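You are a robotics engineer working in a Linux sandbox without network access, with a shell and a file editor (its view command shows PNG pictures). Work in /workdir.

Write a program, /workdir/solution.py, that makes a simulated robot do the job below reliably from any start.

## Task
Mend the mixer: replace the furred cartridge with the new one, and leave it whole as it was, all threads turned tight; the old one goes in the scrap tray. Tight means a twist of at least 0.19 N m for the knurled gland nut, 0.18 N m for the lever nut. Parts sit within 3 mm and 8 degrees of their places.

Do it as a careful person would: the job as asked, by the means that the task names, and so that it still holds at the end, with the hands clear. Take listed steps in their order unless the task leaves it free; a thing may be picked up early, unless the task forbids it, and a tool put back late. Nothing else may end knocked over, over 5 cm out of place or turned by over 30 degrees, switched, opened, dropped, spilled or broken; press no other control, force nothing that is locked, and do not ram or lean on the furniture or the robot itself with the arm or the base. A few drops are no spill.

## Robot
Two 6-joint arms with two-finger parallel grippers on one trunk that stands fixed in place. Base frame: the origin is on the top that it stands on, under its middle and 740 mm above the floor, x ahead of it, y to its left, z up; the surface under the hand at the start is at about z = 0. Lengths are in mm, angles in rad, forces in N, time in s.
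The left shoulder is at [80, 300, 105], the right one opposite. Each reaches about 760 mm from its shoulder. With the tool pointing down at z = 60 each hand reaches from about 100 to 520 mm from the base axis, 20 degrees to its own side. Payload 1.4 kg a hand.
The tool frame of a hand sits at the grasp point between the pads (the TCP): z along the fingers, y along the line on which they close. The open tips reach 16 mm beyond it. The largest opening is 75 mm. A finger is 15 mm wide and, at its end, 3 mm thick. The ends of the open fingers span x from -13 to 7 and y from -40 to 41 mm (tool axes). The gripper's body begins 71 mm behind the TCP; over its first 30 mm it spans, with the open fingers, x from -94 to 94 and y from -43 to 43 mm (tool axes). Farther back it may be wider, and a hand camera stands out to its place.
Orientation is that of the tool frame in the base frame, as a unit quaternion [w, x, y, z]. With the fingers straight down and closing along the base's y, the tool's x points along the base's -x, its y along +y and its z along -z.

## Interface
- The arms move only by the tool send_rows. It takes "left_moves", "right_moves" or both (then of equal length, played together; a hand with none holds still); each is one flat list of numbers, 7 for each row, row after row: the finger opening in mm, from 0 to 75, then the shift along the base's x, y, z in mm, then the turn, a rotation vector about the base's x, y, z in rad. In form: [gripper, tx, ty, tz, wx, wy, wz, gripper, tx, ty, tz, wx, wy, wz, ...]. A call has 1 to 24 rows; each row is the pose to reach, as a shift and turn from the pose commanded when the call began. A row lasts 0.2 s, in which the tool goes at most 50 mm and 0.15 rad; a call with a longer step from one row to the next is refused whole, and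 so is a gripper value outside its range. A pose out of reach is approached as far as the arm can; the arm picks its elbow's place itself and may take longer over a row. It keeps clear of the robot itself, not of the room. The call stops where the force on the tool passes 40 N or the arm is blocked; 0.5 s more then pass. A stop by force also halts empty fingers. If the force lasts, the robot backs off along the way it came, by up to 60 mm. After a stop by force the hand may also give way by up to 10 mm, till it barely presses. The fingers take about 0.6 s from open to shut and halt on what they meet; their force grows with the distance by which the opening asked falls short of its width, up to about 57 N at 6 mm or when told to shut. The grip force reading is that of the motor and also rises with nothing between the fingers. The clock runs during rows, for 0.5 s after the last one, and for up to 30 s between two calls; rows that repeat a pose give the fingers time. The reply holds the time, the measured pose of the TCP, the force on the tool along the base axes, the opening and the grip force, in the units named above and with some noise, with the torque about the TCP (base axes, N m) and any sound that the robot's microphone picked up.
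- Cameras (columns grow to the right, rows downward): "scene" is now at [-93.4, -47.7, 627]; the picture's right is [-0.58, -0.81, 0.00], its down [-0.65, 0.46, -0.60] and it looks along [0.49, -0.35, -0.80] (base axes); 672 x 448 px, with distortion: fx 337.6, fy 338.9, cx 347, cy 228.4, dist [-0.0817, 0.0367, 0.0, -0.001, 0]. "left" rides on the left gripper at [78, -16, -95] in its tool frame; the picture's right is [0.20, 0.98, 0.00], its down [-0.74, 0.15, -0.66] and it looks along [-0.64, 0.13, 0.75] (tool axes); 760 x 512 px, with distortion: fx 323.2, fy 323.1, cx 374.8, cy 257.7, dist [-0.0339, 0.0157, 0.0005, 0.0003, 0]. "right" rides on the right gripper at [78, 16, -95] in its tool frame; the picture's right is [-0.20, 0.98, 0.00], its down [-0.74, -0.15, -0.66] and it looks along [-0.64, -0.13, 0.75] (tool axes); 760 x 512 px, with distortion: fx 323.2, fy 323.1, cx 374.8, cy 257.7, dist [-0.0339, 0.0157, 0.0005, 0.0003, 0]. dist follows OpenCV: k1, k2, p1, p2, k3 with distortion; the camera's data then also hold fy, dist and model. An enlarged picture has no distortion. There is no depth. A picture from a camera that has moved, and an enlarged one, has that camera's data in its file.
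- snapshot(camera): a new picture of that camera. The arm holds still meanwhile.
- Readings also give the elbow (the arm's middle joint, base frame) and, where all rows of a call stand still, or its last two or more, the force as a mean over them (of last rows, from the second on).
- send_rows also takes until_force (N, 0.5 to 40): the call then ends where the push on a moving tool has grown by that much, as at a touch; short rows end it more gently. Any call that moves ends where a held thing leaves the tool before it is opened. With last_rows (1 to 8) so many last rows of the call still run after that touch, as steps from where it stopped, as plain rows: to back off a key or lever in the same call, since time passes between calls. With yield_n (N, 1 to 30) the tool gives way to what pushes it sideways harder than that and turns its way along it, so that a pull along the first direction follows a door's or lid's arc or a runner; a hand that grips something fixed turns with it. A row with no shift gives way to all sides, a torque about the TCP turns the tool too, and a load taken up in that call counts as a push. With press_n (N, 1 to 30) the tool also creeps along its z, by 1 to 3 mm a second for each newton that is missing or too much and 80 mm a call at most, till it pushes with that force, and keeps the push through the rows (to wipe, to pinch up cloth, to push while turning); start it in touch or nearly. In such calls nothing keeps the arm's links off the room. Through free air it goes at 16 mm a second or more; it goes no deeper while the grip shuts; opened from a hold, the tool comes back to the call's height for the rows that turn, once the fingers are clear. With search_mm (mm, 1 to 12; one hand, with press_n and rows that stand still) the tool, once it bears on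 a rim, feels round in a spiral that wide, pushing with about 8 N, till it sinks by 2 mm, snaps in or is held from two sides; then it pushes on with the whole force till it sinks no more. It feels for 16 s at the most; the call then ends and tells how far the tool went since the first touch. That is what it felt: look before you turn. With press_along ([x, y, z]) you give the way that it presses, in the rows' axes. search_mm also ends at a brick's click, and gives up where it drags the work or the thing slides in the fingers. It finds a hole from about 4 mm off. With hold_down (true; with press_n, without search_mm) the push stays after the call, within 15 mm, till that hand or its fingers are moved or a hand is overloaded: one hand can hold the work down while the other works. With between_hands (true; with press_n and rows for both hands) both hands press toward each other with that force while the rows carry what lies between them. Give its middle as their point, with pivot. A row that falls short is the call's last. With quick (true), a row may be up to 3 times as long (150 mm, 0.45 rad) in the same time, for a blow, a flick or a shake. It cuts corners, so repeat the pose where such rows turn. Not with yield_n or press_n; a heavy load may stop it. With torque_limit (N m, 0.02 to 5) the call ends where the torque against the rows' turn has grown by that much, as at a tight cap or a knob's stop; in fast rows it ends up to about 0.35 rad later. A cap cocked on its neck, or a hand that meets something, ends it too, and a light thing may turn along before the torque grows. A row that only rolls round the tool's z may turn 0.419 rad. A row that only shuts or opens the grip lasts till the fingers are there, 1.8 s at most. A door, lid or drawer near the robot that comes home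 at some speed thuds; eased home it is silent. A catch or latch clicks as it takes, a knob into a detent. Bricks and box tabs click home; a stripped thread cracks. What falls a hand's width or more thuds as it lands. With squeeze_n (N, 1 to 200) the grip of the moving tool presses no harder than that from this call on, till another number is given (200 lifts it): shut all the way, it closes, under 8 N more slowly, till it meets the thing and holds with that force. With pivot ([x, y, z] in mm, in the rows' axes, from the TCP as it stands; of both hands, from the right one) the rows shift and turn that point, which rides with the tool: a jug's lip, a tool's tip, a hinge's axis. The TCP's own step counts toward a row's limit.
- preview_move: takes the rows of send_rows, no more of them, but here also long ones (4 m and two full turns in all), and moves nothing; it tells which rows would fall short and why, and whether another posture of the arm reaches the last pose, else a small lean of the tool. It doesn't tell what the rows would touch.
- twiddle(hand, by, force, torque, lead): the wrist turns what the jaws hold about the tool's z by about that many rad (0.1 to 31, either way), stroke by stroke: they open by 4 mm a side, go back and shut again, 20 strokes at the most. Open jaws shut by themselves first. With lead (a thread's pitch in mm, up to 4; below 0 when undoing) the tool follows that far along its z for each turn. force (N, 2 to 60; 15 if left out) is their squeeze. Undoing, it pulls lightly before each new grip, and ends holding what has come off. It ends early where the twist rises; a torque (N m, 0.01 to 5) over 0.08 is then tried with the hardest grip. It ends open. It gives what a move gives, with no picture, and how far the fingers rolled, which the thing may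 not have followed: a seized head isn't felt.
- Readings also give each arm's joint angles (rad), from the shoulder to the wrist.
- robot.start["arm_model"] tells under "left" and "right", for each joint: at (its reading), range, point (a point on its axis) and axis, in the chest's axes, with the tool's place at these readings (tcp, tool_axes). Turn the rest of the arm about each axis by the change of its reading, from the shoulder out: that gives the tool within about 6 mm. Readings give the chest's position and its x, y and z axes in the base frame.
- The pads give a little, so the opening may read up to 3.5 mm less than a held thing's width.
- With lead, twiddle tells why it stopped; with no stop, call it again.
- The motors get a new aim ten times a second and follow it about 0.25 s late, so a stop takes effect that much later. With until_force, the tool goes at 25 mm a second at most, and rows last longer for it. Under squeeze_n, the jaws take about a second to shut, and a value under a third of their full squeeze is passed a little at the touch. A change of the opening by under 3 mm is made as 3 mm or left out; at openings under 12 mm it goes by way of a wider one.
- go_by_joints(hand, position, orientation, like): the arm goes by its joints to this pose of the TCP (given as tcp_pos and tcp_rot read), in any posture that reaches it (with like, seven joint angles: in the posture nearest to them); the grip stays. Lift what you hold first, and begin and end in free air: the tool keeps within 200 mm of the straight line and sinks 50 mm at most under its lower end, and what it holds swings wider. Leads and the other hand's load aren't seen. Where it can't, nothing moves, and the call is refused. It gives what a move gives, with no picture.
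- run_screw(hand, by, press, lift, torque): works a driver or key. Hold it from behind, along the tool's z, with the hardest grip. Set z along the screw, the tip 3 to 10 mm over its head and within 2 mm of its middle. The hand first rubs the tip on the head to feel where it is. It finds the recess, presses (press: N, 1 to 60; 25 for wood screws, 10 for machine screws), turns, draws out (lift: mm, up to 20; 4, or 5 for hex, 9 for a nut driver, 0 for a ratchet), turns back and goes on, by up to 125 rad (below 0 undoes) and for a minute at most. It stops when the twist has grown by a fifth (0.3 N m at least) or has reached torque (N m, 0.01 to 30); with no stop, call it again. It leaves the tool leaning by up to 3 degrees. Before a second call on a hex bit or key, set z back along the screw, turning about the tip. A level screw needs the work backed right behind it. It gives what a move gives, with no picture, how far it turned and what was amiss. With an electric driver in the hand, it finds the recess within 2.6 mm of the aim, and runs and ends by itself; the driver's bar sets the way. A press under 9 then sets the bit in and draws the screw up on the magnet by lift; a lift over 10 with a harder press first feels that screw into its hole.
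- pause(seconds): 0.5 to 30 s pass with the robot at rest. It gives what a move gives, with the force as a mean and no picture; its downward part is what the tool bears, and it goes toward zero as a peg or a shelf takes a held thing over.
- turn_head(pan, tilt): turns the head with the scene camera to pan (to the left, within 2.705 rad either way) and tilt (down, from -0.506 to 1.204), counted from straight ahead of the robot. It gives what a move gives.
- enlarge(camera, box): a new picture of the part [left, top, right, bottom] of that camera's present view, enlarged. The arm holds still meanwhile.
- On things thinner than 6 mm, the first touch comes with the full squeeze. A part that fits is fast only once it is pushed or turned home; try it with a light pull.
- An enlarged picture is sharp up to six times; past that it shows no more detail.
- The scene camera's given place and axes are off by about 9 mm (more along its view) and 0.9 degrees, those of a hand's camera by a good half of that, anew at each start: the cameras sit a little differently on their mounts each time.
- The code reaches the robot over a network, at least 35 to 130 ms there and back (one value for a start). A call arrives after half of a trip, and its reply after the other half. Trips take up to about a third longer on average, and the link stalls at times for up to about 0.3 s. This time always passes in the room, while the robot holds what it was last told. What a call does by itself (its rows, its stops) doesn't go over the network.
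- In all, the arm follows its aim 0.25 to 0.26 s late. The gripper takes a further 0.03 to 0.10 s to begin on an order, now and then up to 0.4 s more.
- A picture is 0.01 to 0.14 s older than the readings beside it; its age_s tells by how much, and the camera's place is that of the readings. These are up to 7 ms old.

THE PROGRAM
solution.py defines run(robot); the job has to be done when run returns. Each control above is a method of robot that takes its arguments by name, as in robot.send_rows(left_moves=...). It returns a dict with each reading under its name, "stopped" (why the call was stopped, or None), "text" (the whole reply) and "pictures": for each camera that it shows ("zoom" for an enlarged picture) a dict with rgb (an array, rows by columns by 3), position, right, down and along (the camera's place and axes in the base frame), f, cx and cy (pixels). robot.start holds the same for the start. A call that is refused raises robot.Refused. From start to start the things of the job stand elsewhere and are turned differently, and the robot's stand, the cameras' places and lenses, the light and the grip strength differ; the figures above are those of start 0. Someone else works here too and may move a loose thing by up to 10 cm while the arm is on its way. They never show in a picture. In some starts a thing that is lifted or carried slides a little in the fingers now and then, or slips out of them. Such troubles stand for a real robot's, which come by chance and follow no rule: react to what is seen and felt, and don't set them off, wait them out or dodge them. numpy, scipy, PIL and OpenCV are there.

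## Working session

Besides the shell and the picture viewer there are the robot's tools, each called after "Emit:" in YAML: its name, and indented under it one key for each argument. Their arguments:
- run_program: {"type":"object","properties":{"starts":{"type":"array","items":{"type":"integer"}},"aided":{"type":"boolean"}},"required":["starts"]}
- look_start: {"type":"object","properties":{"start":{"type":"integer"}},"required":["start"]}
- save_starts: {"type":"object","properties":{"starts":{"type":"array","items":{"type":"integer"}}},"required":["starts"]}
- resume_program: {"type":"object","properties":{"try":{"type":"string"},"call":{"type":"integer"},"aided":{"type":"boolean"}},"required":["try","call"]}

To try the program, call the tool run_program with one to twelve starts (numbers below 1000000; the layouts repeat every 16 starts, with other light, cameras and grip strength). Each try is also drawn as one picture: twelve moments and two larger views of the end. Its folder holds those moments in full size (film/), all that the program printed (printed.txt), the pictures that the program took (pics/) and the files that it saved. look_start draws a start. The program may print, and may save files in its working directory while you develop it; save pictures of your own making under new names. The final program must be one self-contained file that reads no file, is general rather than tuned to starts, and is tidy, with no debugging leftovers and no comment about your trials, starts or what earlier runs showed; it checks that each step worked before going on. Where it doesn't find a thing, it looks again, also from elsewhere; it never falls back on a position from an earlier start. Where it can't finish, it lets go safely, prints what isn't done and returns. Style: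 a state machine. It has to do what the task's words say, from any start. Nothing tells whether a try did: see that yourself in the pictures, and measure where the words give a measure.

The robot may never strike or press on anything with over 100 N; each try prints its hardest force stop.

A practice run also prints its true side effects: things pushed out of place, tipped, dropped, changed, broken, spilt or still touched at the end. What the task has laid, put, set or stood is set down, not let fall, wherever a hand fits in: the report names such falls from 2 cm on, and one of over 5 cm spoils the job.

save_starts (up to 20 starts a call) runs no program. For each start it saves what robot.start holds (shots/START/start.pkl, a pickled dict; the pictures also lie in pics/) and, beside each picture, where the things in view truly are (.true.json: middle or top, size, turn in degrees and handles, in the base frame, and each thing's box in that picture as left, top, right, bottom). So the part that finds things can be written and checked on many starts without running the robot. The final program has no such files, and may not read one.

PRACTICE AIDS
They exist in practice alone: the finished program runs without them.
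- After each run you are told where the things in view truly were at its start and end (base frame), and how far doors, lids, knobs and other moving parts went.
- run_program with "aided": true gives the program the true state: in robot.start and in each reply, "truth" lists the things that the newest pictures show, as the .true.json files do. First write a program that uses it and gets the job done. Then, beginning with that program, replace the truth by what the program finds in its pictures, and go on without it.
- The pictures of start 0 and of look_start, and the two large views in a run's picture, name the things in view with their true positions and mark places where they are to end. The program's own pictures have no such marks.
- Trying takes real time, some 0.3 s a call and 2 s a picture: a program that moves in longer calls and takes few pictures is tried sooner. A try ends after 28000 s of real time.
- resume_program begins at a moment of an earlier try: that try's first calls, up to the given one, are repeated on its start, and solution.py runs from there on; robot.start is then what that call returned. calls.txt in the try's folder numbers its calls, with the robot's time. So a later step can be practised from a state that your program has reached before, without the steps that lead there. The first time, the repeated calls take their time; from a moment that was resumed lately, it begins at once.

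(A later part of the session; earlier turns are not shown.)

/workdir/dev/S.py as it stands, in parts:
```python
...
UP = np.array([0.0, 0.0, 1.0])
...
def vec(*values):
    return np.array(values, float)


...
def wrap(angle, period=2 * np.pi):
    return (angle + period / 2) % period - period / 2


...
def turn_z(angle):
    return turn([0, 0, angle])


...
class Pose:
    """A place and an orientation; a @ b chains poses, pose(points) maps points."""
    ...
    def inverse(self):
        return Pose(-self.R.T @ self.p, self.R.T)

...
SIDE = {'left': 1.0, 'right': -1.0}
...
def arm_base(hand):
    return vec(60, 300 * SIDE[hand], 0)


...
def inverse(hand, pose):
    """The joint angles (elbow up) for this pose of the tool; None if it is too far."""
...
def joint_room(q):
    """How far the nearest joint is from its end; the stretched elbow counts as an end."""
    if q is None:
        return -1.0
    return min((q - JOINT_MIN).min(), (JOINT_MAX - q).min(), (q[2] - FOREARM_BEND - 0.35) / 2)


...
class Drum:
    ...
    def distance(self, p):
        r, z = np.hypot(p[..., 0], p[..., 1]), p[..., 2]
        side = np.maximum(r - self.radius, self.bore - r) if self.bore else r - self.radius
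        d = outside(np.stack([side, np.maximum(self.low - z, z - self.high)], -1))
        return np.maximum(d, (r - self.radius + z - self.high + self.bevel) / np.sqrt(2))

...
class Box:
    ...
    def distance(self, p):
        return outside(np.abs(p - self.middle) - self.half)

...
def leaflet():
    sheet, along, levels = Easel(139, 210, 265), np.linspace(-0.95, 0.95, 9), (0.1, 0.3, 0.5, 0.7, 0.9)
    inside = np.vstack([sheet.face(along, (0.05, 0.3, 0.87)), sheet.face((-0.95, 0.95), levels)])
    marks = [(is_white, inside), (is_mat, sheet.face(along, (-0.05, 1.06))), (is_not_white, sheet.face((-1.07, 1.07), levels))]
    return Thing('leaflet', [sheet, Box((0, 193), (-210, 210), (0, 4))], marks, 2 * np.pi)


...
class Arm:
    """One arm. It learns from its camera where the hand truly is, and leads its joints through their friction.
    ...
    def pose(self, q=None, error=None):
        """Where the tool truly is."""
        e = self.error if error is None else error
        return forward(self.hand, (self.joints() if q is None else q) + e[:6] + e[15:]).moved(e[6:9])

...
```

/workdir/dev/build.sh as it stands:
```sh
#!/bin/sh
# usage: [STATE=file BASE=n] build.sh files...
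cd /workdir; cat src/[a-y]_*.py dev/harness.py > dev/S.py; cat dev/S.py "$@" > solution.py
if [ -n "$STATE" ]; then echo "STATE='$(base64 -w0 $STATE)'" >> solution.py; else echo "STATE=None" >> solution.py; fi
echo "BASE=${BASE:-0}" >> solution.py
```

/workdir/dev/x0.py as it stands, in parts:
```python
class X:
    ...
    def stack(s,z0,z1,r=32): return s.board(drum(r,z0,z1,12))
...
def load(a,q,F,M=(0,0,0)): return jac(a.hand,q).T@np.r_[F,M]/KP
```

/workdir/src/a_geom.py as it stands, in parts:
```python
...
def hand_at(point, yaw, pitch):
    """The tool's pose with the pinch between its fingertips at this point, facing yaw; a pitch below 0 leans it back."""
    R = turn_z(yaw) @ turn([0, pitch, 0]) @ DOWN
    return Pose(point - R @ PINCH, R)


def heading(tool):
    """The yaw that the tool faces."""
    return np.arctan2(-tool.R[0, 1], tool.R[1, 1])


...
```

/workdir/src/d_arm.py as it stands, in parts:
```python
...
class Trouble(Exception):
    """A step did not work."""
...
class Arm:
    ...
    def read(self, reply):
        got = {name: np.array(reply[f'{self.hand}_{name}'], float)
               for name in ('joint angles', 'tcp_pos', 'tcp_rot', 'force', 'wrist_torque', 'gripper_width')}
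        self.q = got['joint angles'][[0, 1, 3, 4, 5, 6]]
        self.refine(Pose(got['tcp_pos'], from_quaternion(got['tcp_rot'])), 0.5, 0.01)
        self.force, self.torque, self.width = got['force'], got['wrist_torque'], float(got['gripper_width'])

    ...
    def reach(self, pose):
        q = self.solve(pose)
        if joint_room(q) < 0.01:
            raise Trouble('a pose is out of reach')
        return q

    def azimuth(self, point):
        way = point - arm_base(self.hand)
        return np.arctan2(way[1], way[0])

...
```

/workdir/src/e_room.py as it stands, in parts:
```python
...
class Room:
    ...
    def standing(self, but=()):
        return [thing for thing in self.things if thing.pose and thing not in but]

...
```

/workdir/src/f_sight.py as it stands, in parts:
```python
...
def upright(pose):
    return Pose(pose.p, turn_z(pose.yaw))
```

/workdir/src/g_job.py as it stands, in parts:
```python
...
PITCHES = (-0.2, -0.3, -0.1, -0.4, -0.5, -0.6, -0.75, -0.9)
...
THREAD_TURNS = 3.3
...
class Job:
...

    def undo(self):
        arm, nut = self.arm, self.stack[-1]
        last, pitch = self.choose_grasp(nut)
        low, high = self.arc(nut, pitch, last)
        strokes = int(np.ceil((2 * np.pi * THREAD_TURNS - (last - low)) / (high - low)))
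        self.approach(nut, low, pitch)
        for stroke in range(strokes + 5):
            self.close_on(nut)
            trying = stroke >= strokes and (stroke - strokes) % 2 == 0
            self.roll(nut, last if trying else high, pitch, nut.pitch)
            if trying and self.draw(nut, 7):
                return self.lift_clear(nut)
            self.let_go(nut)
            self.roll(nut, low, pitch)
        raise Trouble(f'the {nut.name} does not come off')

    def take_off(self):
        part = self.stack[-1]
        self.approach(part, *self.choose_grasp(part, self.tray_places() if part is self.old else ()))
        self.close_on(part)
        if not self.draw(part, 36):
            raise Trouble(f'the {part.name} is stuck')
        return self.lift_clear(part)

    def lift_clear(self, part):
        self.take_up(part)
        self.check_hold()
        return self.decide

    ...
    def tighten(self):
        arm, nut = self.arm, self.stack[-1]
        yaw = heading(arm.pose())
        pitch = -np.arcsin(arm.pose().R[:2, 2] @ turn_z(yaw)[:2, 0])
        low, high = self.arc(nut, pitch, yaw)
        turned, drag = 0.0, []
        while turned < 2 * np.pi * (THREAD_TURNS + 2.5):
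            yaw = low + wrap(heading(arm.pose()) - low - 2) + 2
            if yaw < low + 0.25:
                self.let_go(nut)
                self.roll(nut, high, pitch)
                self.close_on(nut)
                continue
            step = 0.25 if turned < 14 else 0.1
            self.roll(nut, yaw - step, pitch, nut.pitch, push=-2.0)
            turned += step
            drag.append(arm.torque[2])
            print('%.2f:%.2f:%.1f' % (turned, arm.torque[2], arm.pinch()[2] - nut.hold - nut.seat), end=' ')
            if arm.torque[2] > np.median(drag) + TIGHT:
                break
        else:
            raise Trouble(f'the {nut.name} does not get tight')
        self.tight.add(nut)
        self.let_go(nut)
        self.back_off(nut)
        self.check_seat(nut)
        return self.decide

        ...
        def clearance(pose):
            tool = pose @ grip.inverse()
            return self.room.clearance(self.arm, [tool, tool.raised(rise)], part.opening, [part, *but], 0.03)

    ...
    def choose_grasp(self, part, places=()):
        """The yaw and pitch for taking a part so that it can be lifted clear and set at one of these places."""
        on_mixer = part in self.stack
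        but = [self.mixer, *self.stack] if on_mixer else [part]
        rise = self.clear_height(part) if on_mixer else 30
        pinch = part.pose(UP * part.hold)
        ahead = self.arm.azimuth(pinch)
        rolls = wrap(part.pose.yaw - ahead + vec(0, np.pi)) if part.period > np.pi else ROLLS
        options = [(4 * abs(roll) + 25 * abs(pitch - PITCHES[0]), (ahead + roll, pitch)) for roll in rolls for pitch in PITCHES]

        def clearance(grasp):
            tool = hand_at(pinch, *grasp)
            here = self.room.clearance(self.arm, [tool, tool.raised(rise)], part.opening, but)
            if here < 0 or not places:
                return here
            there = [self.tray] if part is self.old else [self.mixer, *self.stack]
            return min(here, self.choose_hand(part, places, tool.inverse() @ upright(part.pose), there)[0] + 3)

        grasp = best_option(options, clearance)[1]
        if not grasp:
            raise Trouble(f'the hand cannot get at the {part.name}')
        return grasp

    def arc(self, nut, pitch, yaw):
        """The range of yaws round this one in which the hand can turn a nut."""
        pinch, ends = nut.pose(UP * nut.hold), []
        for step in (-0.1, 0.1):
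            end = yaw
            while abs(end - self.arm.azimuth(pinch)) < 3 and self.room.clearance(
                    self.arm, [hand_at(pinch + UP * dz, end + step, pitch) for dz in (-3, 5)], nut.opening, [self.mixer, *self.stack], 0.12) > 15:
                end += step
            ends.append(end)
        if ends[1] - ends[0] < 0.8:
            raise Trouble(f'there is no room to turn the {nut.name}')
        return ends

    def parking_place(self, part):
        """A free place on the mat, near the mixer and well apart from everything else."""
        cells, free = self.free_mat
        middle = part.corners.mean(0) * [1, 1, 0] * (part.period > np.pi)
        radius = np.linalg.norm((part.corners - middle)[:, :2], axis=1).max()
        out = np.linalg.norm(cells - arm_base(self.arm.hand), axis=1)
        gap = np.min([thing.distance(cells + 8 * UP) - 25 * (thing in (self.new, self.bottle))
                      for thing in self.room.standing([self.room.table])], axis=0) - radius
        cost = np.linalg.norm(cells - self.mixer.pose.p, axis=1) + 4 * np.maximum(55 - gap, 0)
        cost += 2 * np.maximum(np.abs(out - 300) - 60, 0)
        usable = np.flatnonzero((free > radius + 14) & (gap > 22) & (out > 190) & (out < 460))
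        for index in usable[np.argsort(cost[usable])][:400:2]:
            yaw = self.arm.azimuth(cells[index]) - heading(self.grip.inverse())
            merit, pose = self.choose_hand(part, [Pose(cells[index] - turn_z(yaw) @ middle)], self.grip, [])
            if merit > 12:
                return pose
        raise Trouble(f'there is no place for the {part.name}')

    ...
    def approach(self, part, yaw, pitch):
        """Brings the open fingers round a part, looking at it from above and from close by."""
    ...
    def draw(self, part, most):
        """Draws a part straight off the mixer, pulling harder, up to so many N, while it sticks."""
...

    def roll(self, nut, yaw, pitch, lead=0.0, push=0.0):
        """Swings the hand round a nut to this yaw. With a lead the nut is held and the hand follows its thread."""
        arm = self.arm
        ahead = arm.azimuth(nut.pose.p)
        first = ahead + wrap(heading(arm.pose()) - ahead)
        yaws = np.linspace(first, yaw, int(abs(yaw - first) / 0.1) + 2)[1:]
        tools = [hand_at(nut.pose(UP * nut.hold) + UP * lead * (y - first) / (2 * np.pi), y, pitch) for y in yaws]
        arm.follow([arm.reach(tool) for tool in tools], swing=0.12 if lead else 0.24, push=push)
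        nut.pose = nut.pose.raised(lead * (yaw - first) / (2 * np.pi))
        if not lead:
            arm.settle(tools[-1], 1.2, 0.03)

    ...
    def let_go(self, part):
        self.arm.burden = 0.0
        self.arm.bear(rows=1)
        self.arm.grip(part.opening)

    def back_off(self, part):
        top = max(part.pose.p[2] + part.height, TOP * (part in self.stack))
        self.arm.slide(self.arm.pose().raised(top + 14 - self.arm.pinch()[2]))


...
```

```bash
cd /workdir; cat > dev/mock.py <<'EOF'
import sys; sys.path.insert(0,'dev')
import S
from S import *
import json,traceback,builtins
def go(i,verbose=False,draw=None):
    st=pickle.load(open('shots/%d/start.pkl'%i,'rb')); tr={}
    for c in ('left','right','scene'): tr.update({t['name']:t for t in json.load(open('shots/%d/pics/000_%s.true.json'%(i,c)))['things'] if 'centre' in t})
    class R:
        start=st; Refused=KeyError
        def snapshot(s,camera): return {'pictures':{camera:st['pictures'][camera]}}
        def enlarge(s,camera,box): return {'pictures':{'zoom':st['pictures'][camera]}}
    j=Job(R()); log=[]; out=[]
    def follow(a,path,*x,**k): a.q=path[-1]; a.width=a.opening if not j.held else j.held.width; log.append(len(path))
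    Arm.follow=follow
    def settle(a,g,*x,**k): a.q=a.reach(g)
    Arm.settle=settle; Arm.bear=lambda *a,**k:None
    def grip(a,o,s=None): a.opening=o; a.width=o; return o
    Arm.grip=grip; Arm.see_fingers=lambda a:True; Arm.see_board=lambda *a:True
    Job.see_board=lambda s:True; Job.check_hold=lambda s:None; Job.check_seat=lambda s,p:None; Job.find=lambda *a,**k:True
    def close_on(s,part):
        s.arm.width=part.width; s.arm.opening=0; s.grip=s.arm.pose().inverse()@upright(part.pose)
        t=s.arm.pose(); y=heading(t); d='%s(r%.1f p%.2f)'%(part.name[:5],wrap(y-s.arm.azimuth(t.p)),-np.arcsin(t.R[:2,2]@turn_z(y)[:2,0]))
        if not out or out[-1]!=d: out.append(d)
    Job.close_on=close_on
    def tighten(s):
        n=s.stack[-1]; s.tight.add(n); s.let_go(n); s.back_off(n); return s.decide
    Job.tighten=tighten
    def tp(n): t=tr[n]; return Pose(t['centre'][:2]+[0],turn_z(np.radians(t['yaw']+90)))
    survey=SURVEY
    def spot(s,views,thing,*a,**k):
        n={'bottle':'body wash bottle'}.get(thing.name,thing.name)
        if thing is s.leaflet: thing.pose=tp(n)@Pose([-96.5,0,0])
        elif n in tr: thing.pose=tp(n)
        return True
    Job.spot=spot
    def sv(s):
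        r=survey(s); cells=s.free_mat[0]; b=s.mixer.pose.inverse()(cells)
        ok=np.min([t.distance(cells+8*UP) for t in s.room.standing([s.room.table])],0)
        ok=np.minimum(ok,np.maximum(60-s.leaflet.pose.inverse()(cells)[:,0],0)); ok=np.minimum(ok,(cells@s.mixer.pose.R[:,0])+(150 if abs(s.mixer.pose.yaw)>.4 else 120))
        for h in SIDE: ok=np.minimum(ok,Box((-40,40),(-104,104),(-9,9)).distance(cells-arm_base(h)))
        s.free_mat=cells,ok; return r
    Job.survey=sv
    def sd(s,place):
        SD(s,place); out.append('->(%d,%d)'%tuple(place.p[:2]))
    Job.set_down=sd
    def arc(s,*a): r=ARC(s,*a); out.append('arc%.1f'%(r[1]-r[0])); return r
    Job.arc=arc
    S.print=lambda *a,**k:None
    t=time.time()
    try: j.run()
    except Trouble as e:
        out.append('TROUBLE %s'%e)
        if verbose: traceback.print_exc()
    print(i,j.arm.hand,'%.1fs'%(time.time()-t),' '.join(out))
    return j
SURVEY=Job.survey; SD=Job.set_down; ARC=Job.arc
if __name__=='__main__':
    for i in (map(int,sys.argv[1:]) if sys.argv[1:] else range(16)): go(i,len(sys.argv)>1)
EOF
dev/build.sh; python3 dev/mock.py 2>&1 | cut -c1-900
```

```text
0 right 7.0s arc3.2 lever(r-1.6 p-0.20) ->(384,-144) lever(r-0.8 p-0.20) ->(134,74) chrom(r-0.0 p-0.20) ->(384,-72) red r(r-0.0 p-0.20) ->(408,-216) arc3.8 gland(r-1.9 p-0.20) ->(240,84) white(r-0.0 p-0.20) TROUBLE there is no free way for the arm
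1 left 0.9s arc2.8 lever(r-1.4 p-0.20) ->(240,84) lever(r0.5 p-0.20) ->(386,350) chrom(r-0.0 p-0.20) ->(144,72) red r(r-0.0 p-0.20) ->(252,156) arc3.8 TROUBLE a pose is out of reach
2 right 1.2s arc1.2 lever(r-0.6 p-0.20) ->(144,-36) lever(r-0.4 p-0.20) ->(225,-109) chrom(r-0.0 p-0.30) ->(300,-48) red r(r-0.0 p-0.20) ->(120,12) arc3.4 TROUBLE a pose is out of reach
3 right 2.0s arc3.2 lever(r-1.6 p-0.20) ->(168,-84) lever(r-0.6 p-0.20) ->(159,61) chrom(r-0.0 p-0.20) ->(240,36) red r(r-0.0 p-0.20) ->(300,-276) arc3.8 gland(r-1.9 p-0.20) ->(192,-144) white(r-0.0 p-0.20) ->(396,-252) furre(r-0.0 p-0.20) ->(376,-364) new c(r-0.0 p-0.20) white(r0.2 p-0.20) gland(r-1.2 p-0.20) red r(r-0.6 p-0.20) chrom(r0.0 p-0.20) lever(r-0.0 p-0.20) lever(r0.6 p-0.20)
4 right 1.7s arc3.2 lever(r-1.6 p-0.20) ->(300,-348) lever(r-0.5 p-0.20) ->(222,37) chrom(r-0.0 p-0.20) ->(120,-72) red r(r-0.0 p-0.20) ->(288,-24) arc3.8 gland(r-1.9 p-0.20) ->(372,-120) white(r-0.0 p-0.20) ->(372,-324) furre(r-0.0 p-0.20) ->(230,-490) new c(r-0.0 p-0.20) white(r-0.0 p-0.20) gland(r-0.4 p-0.20) red r(r0.0 p-0.20) chrom(r-0.6 p-0.20) lever(r-0.0 p-0.20)
5 right 1.3s arc1.4 lever(r-0.7 p-0.20) ->(144,-48) lever(r-0.5 p-0.20) ->(288,-185) chrom(r-0.0 p-0.30) ->(216,-108) red r(r-0.0 p-0.20) ->(120,12) arc3.8 TROUBLE a pose is out of reach
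6 left 0.9s arc3.0 lever(r-1.5 p-0.20) ->(216,120) lever(r0.5 p-0.20) ->(362,362) chrom(r-0.0 p-0.20) ->(120,60) red r(r-0.0 p-0.20) ->(420,300) arc3.8 TROUBLE a pose is out of reach
7 left 1.0s arc2.8 lever(r-1.4 p-0.20) ->(228,96) lever(r0.5 p-0.20) ->(386,337) chrom(r-0.0 p-0.20) ->(216,0) red r(r-0.0 p-0.20) ->(144,72) arc3.8 TROUBLE a pose is out of reach
8 right 4.1s arc1.6 lever(r-0.8 p-0.20) ->(312,-48) lever(r-0.4 p-0.20) ->(225,-121) chrom(r0.0 p-0.30) ->(180,-72) red r(r-0.0 p-0.20) ->(252,-72) arc3.8 TROUBLE a pose is out of reach
9 right 0.8s arc3.0 lever(r-1.5 p-0.20) ->(192,-60) lever(r-0.6 p-0.20) ->(159,74) chrom(r0.0 p-0.20) ->(264,-300) red r(r0.0 p-0.20) ->(108,-60) arc3.8 TROUBLE a pose is out of reach
10 right 2.0s arc3.2 lever(r-1.6 p-0.20) ->(132,-72) lever(r-0.7 p-0.20) ->(147,74) chrom(r-0.0 p-0.20) ->(372,-120) red r(r-0.0 p-0.20) ->(228,36) arc3.8 gland(r-1.9 p-0.20) ->(384,-348) white(r-0.0 p-0.20) ->(360,-216) furre(r-0.0 p-0.20) ->(230,-440) new c(r0.0 p-0.20) white(r-0.4 p-0.20) gland(r-0.0 p-0.20) red r(r-0.0 p-0.20) chrom(r0.4 p-0.20) lever(r0.0 p-0.20)
11 right 1.1s arc1.8 lever(r-0.9 p-0.20) ->(132,-48) lever(r-0.4 p-0.20) ->(225,-121) chrom(r-0.0 p-0.30) ->(276,-72) red r(r-0.0 p-0.20) ->(192,-60) arc3.8 TROUBLE a pose is out of reach
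12 right 0.9s arc2.0 lever(r-1.0 p-0.20) ->(228,-108) lever(r-0.2 p-0.20) ->(289,-223) chrom(r-0.0 p-0.30) ->(372,-132) red r(r-0.0 p-0.20) ->(288,-144) arc3.8 TROUBLE a pose is out of reach
13 right 2.6s arc3.2 lever(r-1.6 p-0.20) ->(180,-96) lever(r-0.4 p-0.20) ->(247,24) chrom(r-0.0 p-0.20) ->(300,-36) red r(r-0.0 p-0.20) ->(408,-216) arc3.8 gland(r-1.9 p-0.20) ->(132,0) white(r-0.0 p-0.20) ->(420,-144) furre(r-0.0 p-0.20) ->(280,-490) new c(r-0.0 p-0.20) white(r-0.4 p-0.20) gland(r-0.2 p-0.20) red r(r0.4 p-0.20) chrom(r-0.0 p-0.20) lever(r0.0 p-0.20) lever(r-0.0 p-0.20)
14 right 0.9s arc1.6 lever(r-0.8 p-0.20) ->(144,-48) lever(r-0.5 p-0.20) ->(238,-134) chrom(r-0.0 p-0.30) ->(324,-192) red r(r0.0 p-0.20) ->(120,12) arc3.8 TROUBLE a pose is out of reach
15 right 1.6s arc3.2 lever(r-1.6 p-0.20) ->(384,-204) lever(r-0.7 p-0.20) ->(159,61) chrom(r0.0 p-0.20) ->(108,-84) red r(r0.0 p-0.20) ->(240,24) arc3.8 gland(r-1.9 p-0.20) ->(384,-288) white(r0.0 p-0.20) ->(396,-384) furre(r-0.0 p-0.20) ->(252,-315) new c(r-0.0 p-0.20) white(r-0.0 p-0.20) gland(r-0.0 p-0.20) red r(r-0.0 p-0.20) chrom(r1.0 p-0.20) lever(r-0.0 p-0.20) lever(r0.2 p-0.20)
```

```bash
cd /workdir; python3 - <<'EOF'
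import sys; sys.path.insert(0,'dev')
from S import *
for r in (225,290,341,377,409,450):
  for z in (128,72):
    o=[]
    for p in (0,-.1,-.2,-.3,-.4,-.5):
        ok=[]
        for roll in np.arange(0,2.2,.05):
            q=inverse('right',hand_at(vec(60+r,-300,z),roll,p))
            if joint_room(q)<.08: break
            ok.append(roll)
        o.append('%.1f:%.2f'%(p,ok[-1] if ok else -1))
    print(r,z,' '.join(o))
EOF
```

```text
225 128 0.0:2.15 -0.1:2.05 -0.2:1.80 -0.3:1.65 -0.4:1.55 -0.5:1.45
225 72 0.0:2.15 -0.1:2.05 -0.2:2.00 -0.3:1.90 -0.4:1.80 -0.5:1.70
290 128 0.0:2.10 -0.1:2.05 -0.2:1.85 -0.3:1.70 -0.4:1.60 -0.5:1.50
290 72 0.0:2.10 -0.1:2.05 -0.2:1.95 -0.3:1.90 -0.4:1.85 -0.5:1.75
341 128 0.0:-1.00 -0.1:1.95 -0.2:1.65 -0.3:1.55 -0.4:1.50 -0.5:1.50
341 72 0.0:2.05 -0.1:2.00 -0.2:1.95 -0.3:1.90 -0.4:1.85 -0.5:1.80
377 128 0.0:-1.00 -0.1:1.15 -0.2:1.40 -0.3:1.40 -0.4:1.40 -0.5:1.40
377 72 0.0:2.05 -0.1:2.00 -0.2:1.95 -0.3:1.90 -0.4:1.85 -0.5:1.75
409 128 0.0:-1.00 -0.1:-1.00 -0.2:1.05 -0.3:1.25 -0.4:1.30 -0.5:1.35
409 72 0.0:2.05 -0.1:2.00 -0.2:1.95 -0.3:1.85 -0.4:1.70 -0.5:1.65
450 128 0.0:-1.00 -0.1:-1.00 -0.2:-1.00 -0.3:0.85 -0.4:1.10 -0.5:1.20
450 72 0.0:-1.00 -0.1:-1.00 -0.2:1.55 -0.3:1.50 -0.4:1.50 -0.5:1.50
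```

```bash
cd /workdir; python3 - <<'EOF'
s=open('src/g_job.py').read()
a=s.index("    def undo(self):"); b=s.index("    def take_off(self):")
s=s[:a]+'''    def undo(self):
        nut = self.stack[-1]
        middle, pitch = self.choose_grasp(nut)
        low, high = self.arc(nut, pitch, middle)
        self.approach(nut, middle, pitch)
        self.close_on(nut)
        for turns in (THREAD_TURNS, 0.6, 0.6, 0.6):
            for _ in range(int(np.ceil(2 * np.pi * turns / (high - low)))):
                self.roll(nut, high, pitch, nut.pitch)
                self.regrip(nut, low, pitch)
            self.roll(nut, middle, pitch, nut.pitch)
            if self.draw(nut, 7):
                return self.lift_clear(nut)
        raise Trouble(f'the {nut.name} does not come off')

'''+s[b:]
s=s.replace("""                self.let_go(nut)
                self.roll(nut, high, pitch)
                self.close_on(nut)
                continue""","""                self.regrip(nut, high, pitch)
                continue""")
s=s.replace("""        yaw = heading(arm.pose())
        pitch = -np.arcsin(arm.pose().R[:2, 2] @ turn_z(yaw)[:2, 0])
        low, high = self.arc(nut, pitch, yaw)
""","""        middle = self.facing(nut)
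        pitch = -np.arcsin(arm.pose().R[:2, 2] @ turn_z(middle)[:2, 0])
        low, high = self.arc(nut, pitch, middle)
""")
s=s.replace("yaw = low + wrap(heading(arm.pose()) - low - 2) + 2","yaw = self.facing(nut)")
s=s.replace("""        self.let_go(nut)
        self.back_off(nut)
""","""        self.let_go(nut)
        self.roll(nut, middle, pitch)
        self.back_off(nut)
""")
s=s.replace("""        ahead = arm.azimuth(nut.pose.p)
        first = ahead + wrap(heading(arm.pose()) - ahead)
""","""        first = self.facing(nut)
""")
s=s.replace('''    def roll(self, nut,''','''    def facing(self, part):
        """The yaw of the hand, counted from the line between the arm's foot and a part."""
        ahead = self.arm.azimuth(part.pose.p)
        return ahead + wrap(heading(self.arm.pose()) - ahead)

    def regrip(self, nut, yaw, pitch):
        self.let_go(nut)
        self.roll(nut, yaw, pitch)
        self.close_on(nut)

    def roll(self, nut,''')
s=s.replace("""        options = [(4 * abs(roll) + 25 * abs(pitch - PITCHES[0]), (ahead + roll, pitch)) for roll in rolls for pitch in PITCHES]
""","""        lean = self.turning_pitch(part) if part.pitch else PITCHES[0]
        options = [(4 * abs(roll) + 25 * abs(pitch - lean), (ahead + roll, pitch)) for roll in rolls for pitch in PITCHES]
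""")
a=s.index("    def arc(self"); b=s.index("    def parking_place")
s=s[:a]+'''    def arc(self, nut, pitch, yaw):
        """The range of yaws round this one in which the hand can turn a nut."""
        pinch, ends = self.mixer.pose(UP * (nut.seat + nut.hold)), [yaw, yaw]
        for i, step in enumerate((-0.1, 0.1)):
            while abs(ends[i] - self.arm.azimuth(pinch)) < 2.5 and 15 < self.room.clearance(
                    self.arm, [hand_at(pinch + UP * dz, ends[i] + step, pitch) for dz in (-1, 5)], nut.opening, [self.mixer, *self.stack], 0.08):
                ends[i] += step
        return ends

    def turning_pitch(self, nut):
        """The pitch of the hand that gives long strokes at a nut."""
        ahead = self.arm.azimuth(self.mixer.pose.p)
        return max((-0.2, -0.3, -0.4), key=lambda pitch: np.ptp(self.arc(nut, pitch, ahead)) + 3 * pitch)

'''+s[b:]
open('src/g_job.py','w').write(s)
s=open('dev/mock.py').read()
s=s.replace("def arc(s,*a): r=ARC(s,*a); out.append('arc%.1f'%(r[1]-r[0])); return r","def arc(s,*a):\n        r=ARC(s,*a)\n        if sys._getframe(1).f_code.co_name=='undo': out.append('arc%.1f'%(r[1]-r[0]))\n        return r")
s=s.replace("        if not out or out[-1]!=d: out.append(d)","        if sys._getframe(1).f_code.co_name!='regrip': out.append(d)").replace("'%s(r%.1f p%.2f)'%(part.name[:5]","'%s(%.1f %.1f)'%(part.name[:3]")
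open('dev/mock.py','w').write(s)
EOF
dev/build.sh; python3 dev/mock.py 2>&1 | sed 's/(-\?0.0 -0.2)//g' | cut -c1-900
```

```text
0 right 7.0s arc3.6 lev ->(384,-144) lev(-0.8 -0.2) ->(134,74) chr ->(384,-72) red ->(408,-216) arc3.8 gla ->(240,84) whi TROUBLE there is no free way for the arm
1 left 2.7s arc3.2 lev ->(240,84) lev(0.5 -0.2) ->(386,350) chr ->(144,72) red ->(252,156) arc3.8 gla ->(360,276) whi ->(456,288) fur(-0.0 -0.5) ->(308,-168) new(0.2 -0.2) whi gla(-1.2 -0.2) red(0.6 -0.2) chr lev lev(-0.8 -0.2)
2 right 5.0s arc2.2 lev(-0.0 -0.3) ->(144,-36) lev(-0.4 -0.2) ->(225,-109) chr(-0.0 -0.3) ->(300,-48) red ->(120,12) arc3.6 gla(-0.0 -0.3) ->(84,-84) whi ->(192,-60) fur ->(403,-148) new(-0.0 -0.3) whi(1.2 -0.2) gla(0.8 -0.4) TROUBLE there is no free way for the arm
3 right 2.5s arc3.6 lev ->(168,-84) lev(-0.6 -0.2) ->(159,61) chr ->(240,36) red ->(300,-276) arc3.8 gla ->(192,-144) whi ->(396,-252) fur ->(376,-364) new whi(0.2 -0.2) gla(-1.2 -0.2) red(-0.6 -0.2) chr lev lev(0.6 -0.2)
4 right 2.1s arc3.6 lev ->(300,-348) lev(-0.5 -0.2) ->(222,37) chr ->(120,-72) red ->(288,-24) arc4.0 gla ->(372,-120) whi ->(372,-324) fur ->(230,-490) new whi gla(-0.4 -0.2) red chr(-0.6 -0.2) lev lev
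5 right 6.5s arc2.4 lev(-0.0 -0.3) ->(144,-48) lev(-0.5 -0.2) ->(288,-185) chr(-0.0 -0.3) ->(216,-108) red ->(120,12) arc3.8 gla TROUBLE there is no free way for the arm
6 left 3.1s arc3.4 lev ->(216,120) lev(0.5 -0.2) ->(362,362) chr ->(120,60) red ->(420,300) arc3.8 gla ->(348,288) whi ->(240,180) fur(-0.0 -0.5) ->(308,-168) new(0.4 -0.2) whi(0.6 -0.2) gla(1.0 -0.2) red(0.2 -0.2) chr(0.6 -0.2) lev lev(-1.2 -0.2)
7 left 2.8s arc3.2 lev ->(228,96) lev(0.5 -0.2) ->(386,337) chr ->(216,0) red ->(144,72) arc3.8 gla ->(240,168) whi ->(348,276) fur(-0.0 -0.5) ->(308,-168) new whi(-1.4 -0.2) gla red chr lev lev(-0.8 -0.1)
8 right 6.1s arc2.4 lev(0.0 -0.3) ->(312,-48) lev(-0.4 -0.2) ->(225,-121) chr(0.0 -0.3) ->(180,-72) red ->(252,-72) arc3.8 gla ->(288,-228) whi ->(72,-108) fur ->(403,-148) TROUBLE there is no free way for the arm
9 right 2.8s arc3.4 lev ->(192,-60) lev(-0.6 -0.2) ->(159,74) chr ->(264,-300) red ->(108,-60) arc3.8 gla ->(216,12) whi ->(216,-108) fur ->(412,-309) new(-0.6 -0.2) whi(-1.0 -0.2) gla red(-0.8 -0.2) chr(-0.2 -0.2) lev lev
10 right 2.4s arc3.6 lev ->(132,-72) lev(-0.7 -0.2) ->(147,74) chr ->(372,-120) red ->(228,36) arc3.8 gla ->(384,-348) whi ->(360,-216) fur ->(230,-440) new whi(-0.4 -0.2) gla red chr(0.4 -0.2) lev lev
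11 right 4.9s arc2.6 lev(0.0 -0.3) ->(144,-48) lev(-0.4 -0.2) ->(225,-121) chr(-0.0 -0.3) ->(276,-72) red ->(276,-204) arc3.8 gla ->(72,-108) whi ->(168,-96) fur ->(403,-148) new(0.2 -0.2) whi(0.8 -0.2) gla(0.8 -0.3) red chr(0.4 -0.3) lev lev(-0.0 -0.3)
12 right 3.2s arc2.4 lev ->(228,-108) lev(-0.2 -0.2) ->(289,-223) chr(-0.0 -0.3) ->(372,-132) red ->(288,-144) arc3.8 gla ->(120,48) whi ->(336,-300) fur ->(474,-219) new whi TROUBLE there is no free way for the arm
13 right 2.9s arc3.6 lev ->(180,-96) lev(-0.4 -0.2) ->(247,24) chr ->(300,-36) red ->(408,-216) arc3.8 gla ->(132,0) whi ->(420,-144) fur ->(280,-490) new whi(-0.4 -0.2) gla(-0.2 -0.2) red(0.4 -0.2) chr lev lev
14 right 2.3s arc2.4 lev(-0.0 -0.3) ->(144,-48) lev(-0.5 -0.2) ->(238,-134) chr(-0.0 -0.3) ->(324,-192) red ->(120,12) arc3.8 gla ->(204,-72) whi ->(84,-108) fur ->(347,-21) TROUBLE a pose is out of reach
15 right 2.1s arc3.6 lev ->(384,-204) lev(-0.7 -0.2) ->(159,61) chr ->(108,-84) red ->(240,24) arc3.8 gla ->(384,-288) whi ->(396,-384) fur ->(252,-315) new whi gla red chr(1.0 -0.2) lev lev(0.2 -0.2)
```

```bash
cd /workdir && ls -la . src dev && wc -l src/*.py && cat src/a_geom.py
```

```text
.:
total 120
drwxr-xr-x  8 agent agent  4096 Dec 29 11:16 .
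drwxr-xr-x 22 root  root   4096 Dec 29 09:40 ..
-rw-r--r--  1 agent agent    35 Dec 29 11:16 .gitignore
drwxr-xr-x  2 agent agent  4096 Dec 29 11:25 dev
drwxr-xr-x  2 agent agent  4096 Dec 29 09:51 pics
drwxr-xr-x 30 agent agent  4096 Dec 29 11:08 runs
drwxr-xr-x 18 agent agent  4096 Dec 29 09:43 shots
-rw-r--r--  1 agent agent 80829 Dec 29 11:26 solution.py
drwxr-xr-x  2 agent agent  4096 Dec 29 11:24 src
drwxr-xr-x  3 agent agent  4096 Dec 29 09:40 start0

dev:
total 288
drwxr-xr-x 2 agent agent  4096 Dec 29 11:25 .
drwxr-xr-x 8 agent agent  4096 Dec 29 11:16 ..
-rw-r--r-- 1 agent agent 10802 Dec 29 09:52 L.py
-rw-r--r-- 1 agent agent 80811 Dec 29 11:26 S.py
-rw-r--r-- 1 agent agent  2276 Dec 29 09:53 am0.py
-rw-r--r-- 1 agent agent   731 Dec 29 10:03 an1.py
-rw-r--r-- 1 agent agent   891 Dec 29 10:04 an2.py
-rw-r--r-- 1 agent agent   893 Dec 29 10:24 an3.py
-rw-r--r-- 1 agent agent   448 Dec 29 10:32 an4.py
-rw-r--r-- 1 agent agent   815 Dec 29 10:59 an5.py
-rw-r--r-- 1 agent agent  1340 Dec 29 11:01 an6.py
-rw-r--r-- 1 agent agent  2725 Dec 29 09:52 ba0.py
-rw-r--r-- 1 agent agent 12730 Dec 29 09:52 ba004.pkl
-rwxr-xr-x 1 agent agent   305 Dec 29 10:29 build.sh
-rw-r--r-- 1 agent agent  1671 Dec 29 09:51 cam.py
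-rw-r--r-- 1 agent agent  1480 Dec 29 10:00 e1.py
-rw-r--r-- 1 agent agent  1045 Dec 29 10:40 e10.py
-rw-r--r-- 1 agent agent  1041 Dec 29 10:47 e11.py
-rw-r--r-- 1 agent agent  1361 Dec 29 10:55 e12.py
-rw-r--r-- 1 agent agent  1579 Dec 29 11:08 e13.py
-rw-r--r-- 1 agent agent   821 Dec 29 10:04 e2.py
-rw-r--r-- 1 agent agent   663 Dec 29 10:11 e3.py
-rw-r--r-- 1 agent agent   608 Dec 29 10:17 e4.py
-rw-r--r-- 1 agent agent  1281 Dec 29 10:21 e5.py
-rw-r--r-- 1 agent agent   365 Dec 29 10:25 e6.py
-rw-r--r-- 1 agent agent   391 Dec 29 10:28 e7.py
-rw-r--r-- 1 agent agent   849 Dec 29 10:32 e8.py
-rw-r--r-- 1 agent agent  1156 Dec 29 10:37 e9.py
-rw-r--r-- 1 agent agent  3792 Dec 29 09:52 edge.py
-rw-r--r-- 1 agent agent   933 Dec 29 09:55 fing0.py
-rw-r--r-- 1 agent agent  3749 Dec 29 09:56 fing1.py
-rw-r--r-- 1 agent agent  2466 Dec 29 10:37 harness.py
-rw-r--r-- 1 agent agent  1936 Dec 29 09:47 kin.py
-rw-r--r-- 1 agent agent  1169 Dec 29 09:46 kin0.py
-rw-r--r-- 1 agent agent  2050 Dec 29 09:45 lib0.py
-rw-r--r-- 1 agent agent  1353 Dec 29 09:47 lib1.py
-rw-r--r-- 1 agent agent  3098 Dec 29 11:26 mock.py
-rw-r--r-- 1 agent agent   607 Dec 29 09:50 mont.py
-rw-r--r-- 1 agent agent 10671 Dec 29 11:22 old_c_arm.py
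-rw-r--r-- 1 agent agent   816 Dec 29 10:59 ov.py
-rw-r--r-- 1 agent agent  1994 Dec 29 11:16 t1.py
-rw-r--r-- 1 agent agent   605 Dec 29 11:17 t2.py
-rw-r--r-- 1 agent agent  1676 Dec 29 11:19 t3.py
-rw-r--r-- 1 agent agent   939 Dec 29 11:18 t4.py
-rw-r--r-- 1 agent agent  5251 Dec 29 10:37 x0.py

src:
total 108
drwxr-xr-x 2 agent agent  4096 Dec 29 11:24 .
drwxr-xr-x 8 agent agent  4096 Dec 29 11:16 ..
-rw-r--r-- 1 agent agent  6321 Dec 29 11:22 a_geom.py
-rw-r--r-- 1 agent agent 12456 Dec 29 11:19 b_vision.py
-rw-r--r-- 1 agent agent 13084 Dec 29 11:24 c_things.py
-rw-r--r-- 1 agent agent 13490 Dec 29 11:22 d_arm.py
-rw-r--r-- 1 agent agent  4164 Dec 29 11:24 e_room.py
-rw-r--r-- 1 agent agent  3198 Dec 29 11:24 f_sight.py
-rw-r--r-- 1 agent agent 25632 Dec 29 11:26 g_job.py
-rw-r--r-- 1 agent agent    39 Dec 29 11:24 z_main.py
  178 src/a_geom.py
  276 src/b_vision.py
  249 src/c_things.py
  272 src/d_arm.py
   86 src/e_room.py
   70 src/f_sight.py
  549 src/g_job.py
    4 src/z_main.py
 1684 total
import heapq

import cv2
import numpy as np
from scipy.ndimage import gaussian_filter1d

# ---------------------------------------------------------------- geometry

UP = np.array([0.0, 0.0, 1.0])
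DOWN = np.diag([-1.0, 1.0, -1.0])


def vec(*values):
    return np.array(values, float)


def unit(v):
    return v / np.maximum(np.linalg.norm(v, axis=-1, keepdims=True), 1e-12)


def wrap(angle, period=2 * np.pi):
    return (angle + period / 2) % period - period / 2


def turn(v):
    """Rotation matrix of a rotation vector."""
    return cv2.Rodrigues(np.array(v, float))[0]


def turn_z(angle):
    return turn([0, 0, angle])


def turn_of(R):
    """Rotation vector of a rotation matrix."""
    s = vec(R[2, 1] - R[1, 2], R[0, 2] - R[2, 0], R[1, 0] - R[0, 1]) / 2
    c = (np.trace(R) - 1) / 2
    if c < -0.99:
        return cv2.Rodrigues(np.ascontiguousarray(R))[0].ravel()
    n = np.linalg.norm(s)
    return s * (np.arctan2(n, c) / n) if n > 1e-12 else s


def from_quaternion(q):
    q = unit(np.array(q, float))
    return turn(2 * np.arctan2(np.linalg.norm(q[1:]), q[0]) * unit(q[1:]))


def to_quaternion(R):
    v = turn_of(R)
    half = np.linalg.norm(v) / 2
    return [float(np.cos(half))] + (np.sin(half) * unit(v)).tolist()


class Pose:
    """A place and an orientation; a @ b chains poses, pose(points) maps points."""

    def __init__(self, p=(0, 0, 0), R=None):
        self.p = np.array(p, float)
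        self.R = np.eye(3) if R is None else R

    def __matmul__(self, other):
        return Pose(self(other.p), self.R @ other.R)

    def __call__(self, points):
        return np.asarray(points, float) @ self.R.T + self.p

    def inverse(self):
        return Pose(-self.R.T @ self.p, self.R.T)

    def moved(self, x):
        """Shifted by x[:3], and turned about its own origin by x[3:] if given."""
        return Pose(self.p + x[:3], turn(x[3:]) @ self.R if len(x) > 3 else self.R)

    def raised(self, dz):
        return self.moved(UP * dz)

    def swung(self, v, about):
        """Turned by a rotation vector about a point."""
        return Pose(about + turn(v) @ (self.p - about), turn(v) @ self.R)

    def minus(self, other):
        return np.r_[self.p - other.p, turn_of(self.R @ other.R.T)]

    @property
    def yaw(self):
        return np.arctan2(self.R[1, 0], self.R[0, 0])


def jacobian(function, x, step=1e-4):
    y = function(x)
    return y, np.stack([(function(x + step * e) - y) / step for e in np.eye(len(x))], -1)


# ---------------------------------------------------------------- kinematics

SIDE = {'left': 1.0, 'right': -1.0}
LINKS = vec(264, 60, 245, 74)
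UPPER_ARM, FOREARM, FOREARM_BEND, WRIST_LINK = LINKS[0], np.hypot(*LINKS[1:3]), np.arctan2(*LINKS[1:3]), LINKS[3]
WRIST_TO_TCP = vec(44.0, 0.0, 166.3)
PINCH = vec(0, 0, 13)
JOINT_MIN = vec(-2.583, -1.536, 0.035, -1.536, 0.035, -2.059)
JOINT_MAX = vec(3.019, 2.059, 3.054, 1.536, 3.106, 2.059)


def arm_base(hand):
    return vec(60, 300 * SIDE[hand], 0)


def hand_at(point, yaw, pitch):
    """The tool's pose with the pinch between its fingertips at this point, facing yaw; a pitch below 0 leans it back."""
    R = turn_z(yaw) @ turn([0, pitch, 0]) @ DOWN
    return Pose(point - R @ PINCH, R)


def heading(tool):
    """The yaw that the tool faces."""
    return np.arctan2(-tool.R[0, 1], tool.R[1, 1])


def chain(hand, q):
    """The places of the shoulder, the elbow, the forearm's heel and the two wrist hinges, and the tool's pose."""
    s = SIDE[hand]
    slopes = vec(q[1], q[1] + q[2] - np.pi / 2, q[1] + q[2], q[1] + q[2] + q[3])
    links = LINKS[:, None] * np.stack([np.sin(slopes), np.zeros(4), np.cos(slopes)], 1)
    plane = turn_z(-s * q[0])
    hinges = arm_base(hand) + np.cumsum(np.vstack([vec(20, 0, 105), links]), axis=0) @ plane.T
    R = plane @ turn([0, slopes[3], 0]) @ turn([-s * (q[4] - np.pi / 2), 0, 0]) @ turn_z(-s * q[5])
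    return hinges, Pose(hinges[4] + R @ WRIST_TO_TCP, R)


def forward(hand, q):
    """The tool's pose at these six joint angles."""
    return chain(hand, q)[1]


def inverse(hand, pose):
    """The joint angles (elbow up) for this pose of the tool; None if it is too far."""
    s = SIDE[hand]
    wrist = pose(-WRIST_TO_TCP) - arm_base(hand)
    azimuth = np.arctan2(wrist[1], wrist[0])
    R = turn_z(-azimuth) @ pose.R
    slope = np.arctan2(R[0, 2], R[2, 2]) % (2 * np.pi)
    out = np.hypot(wrist[0], wrist[1]) - 20 - WRIST_LINK * np.sin(slope)
    up = wrist[2] - 105 - WRIST_LINK * np.cos(slope)
    c = (out ** 2 + up ** 2 - UPPER_ARM ** 2 - FOREARM ** 2) / (2 * UPPER_ARM * FOREARM)
    if abs(c) > 1:
        return None
    bend = np.arccos(c)
    shoulder = np.arctan2(out, up) - np.arctan2(FOREARM * np.sin(bend), UPPER_ARM + FOREARM * c)
    elbow = bend + FOREARM_BEND
    return vec(-s * azimuth, shoulder, elbow, slope - shoulder - elbow,
               np.arccos(np.clip(-s * R[1, 2], -1, 1)), -s * np.arctan2(R[1, 0], R[1, 1]))


def joint_room(q):
    """How far the nearest joint is from its end; the stretched elbow counts as an end."""
    if q is None:
        return -1.0
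    return min((q - JOINT_MIN).min(), (JOINT_MAX - q).min(), (q[2] - FOREARM_BEND - 0.35) / 2)


FINGER_BALLS = np.array([[0, 2, 11, 6], [-8, 3, 0, 9], [-3, 5, -16, 11], [-24, 4, -16, 12], [-4, 12, -42, 14],
                         [-34, 12, -42, 16], [-20, 8, -72, 26], [-55, 8, -72, 26]], float)
HAND_BALLS = np.array([[-44, 24, -100, 42], [-44, -24, -100, 42], [0, 0, -95, 30], [-44, 0, -160, 45],
                       [35, 8, -108, 26], [78, 16, -100, 30]], float)
ARM_BALLS = np.array([[0, 50], [0.2, 42], [0.4, 40], [0.6, 40], [0.8, 45], [1, 55], [2, 52], [2.2, 50], [2.4, 42], [2.6, 40], [2.8, 42],
                      [3, 46], [3.5, 50], [4, 50]])
SHOULDER_BALLS = 2 * len(FINGER_BALLS) + len(HAND_BALLS) + np.arange(2)


def balls(hand, q, opening):
    """Balls (x, y, z, radius) that fill the arm: the fingers' first, then the hand's, then the links'."""
    hinges, tool = chain(hand, q)
    finger = FINGER_BALLS + [0, opening / 2, 0, 0]
    near = np.vstack([finger, finger * [1, -1, 1, 1], HAND_BALLS * [1, -SIDE[hand], 1, 1]])
    links = np.stack([np.interp(ARM_BALLS[:, 0], range(5), column) for column in hinges.T], 1)
    return np.c_[np.vstack([tool(near[:, :3]), links]), np.r_[near[:, 3], ARM_BALLS[:, 1]]]
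```

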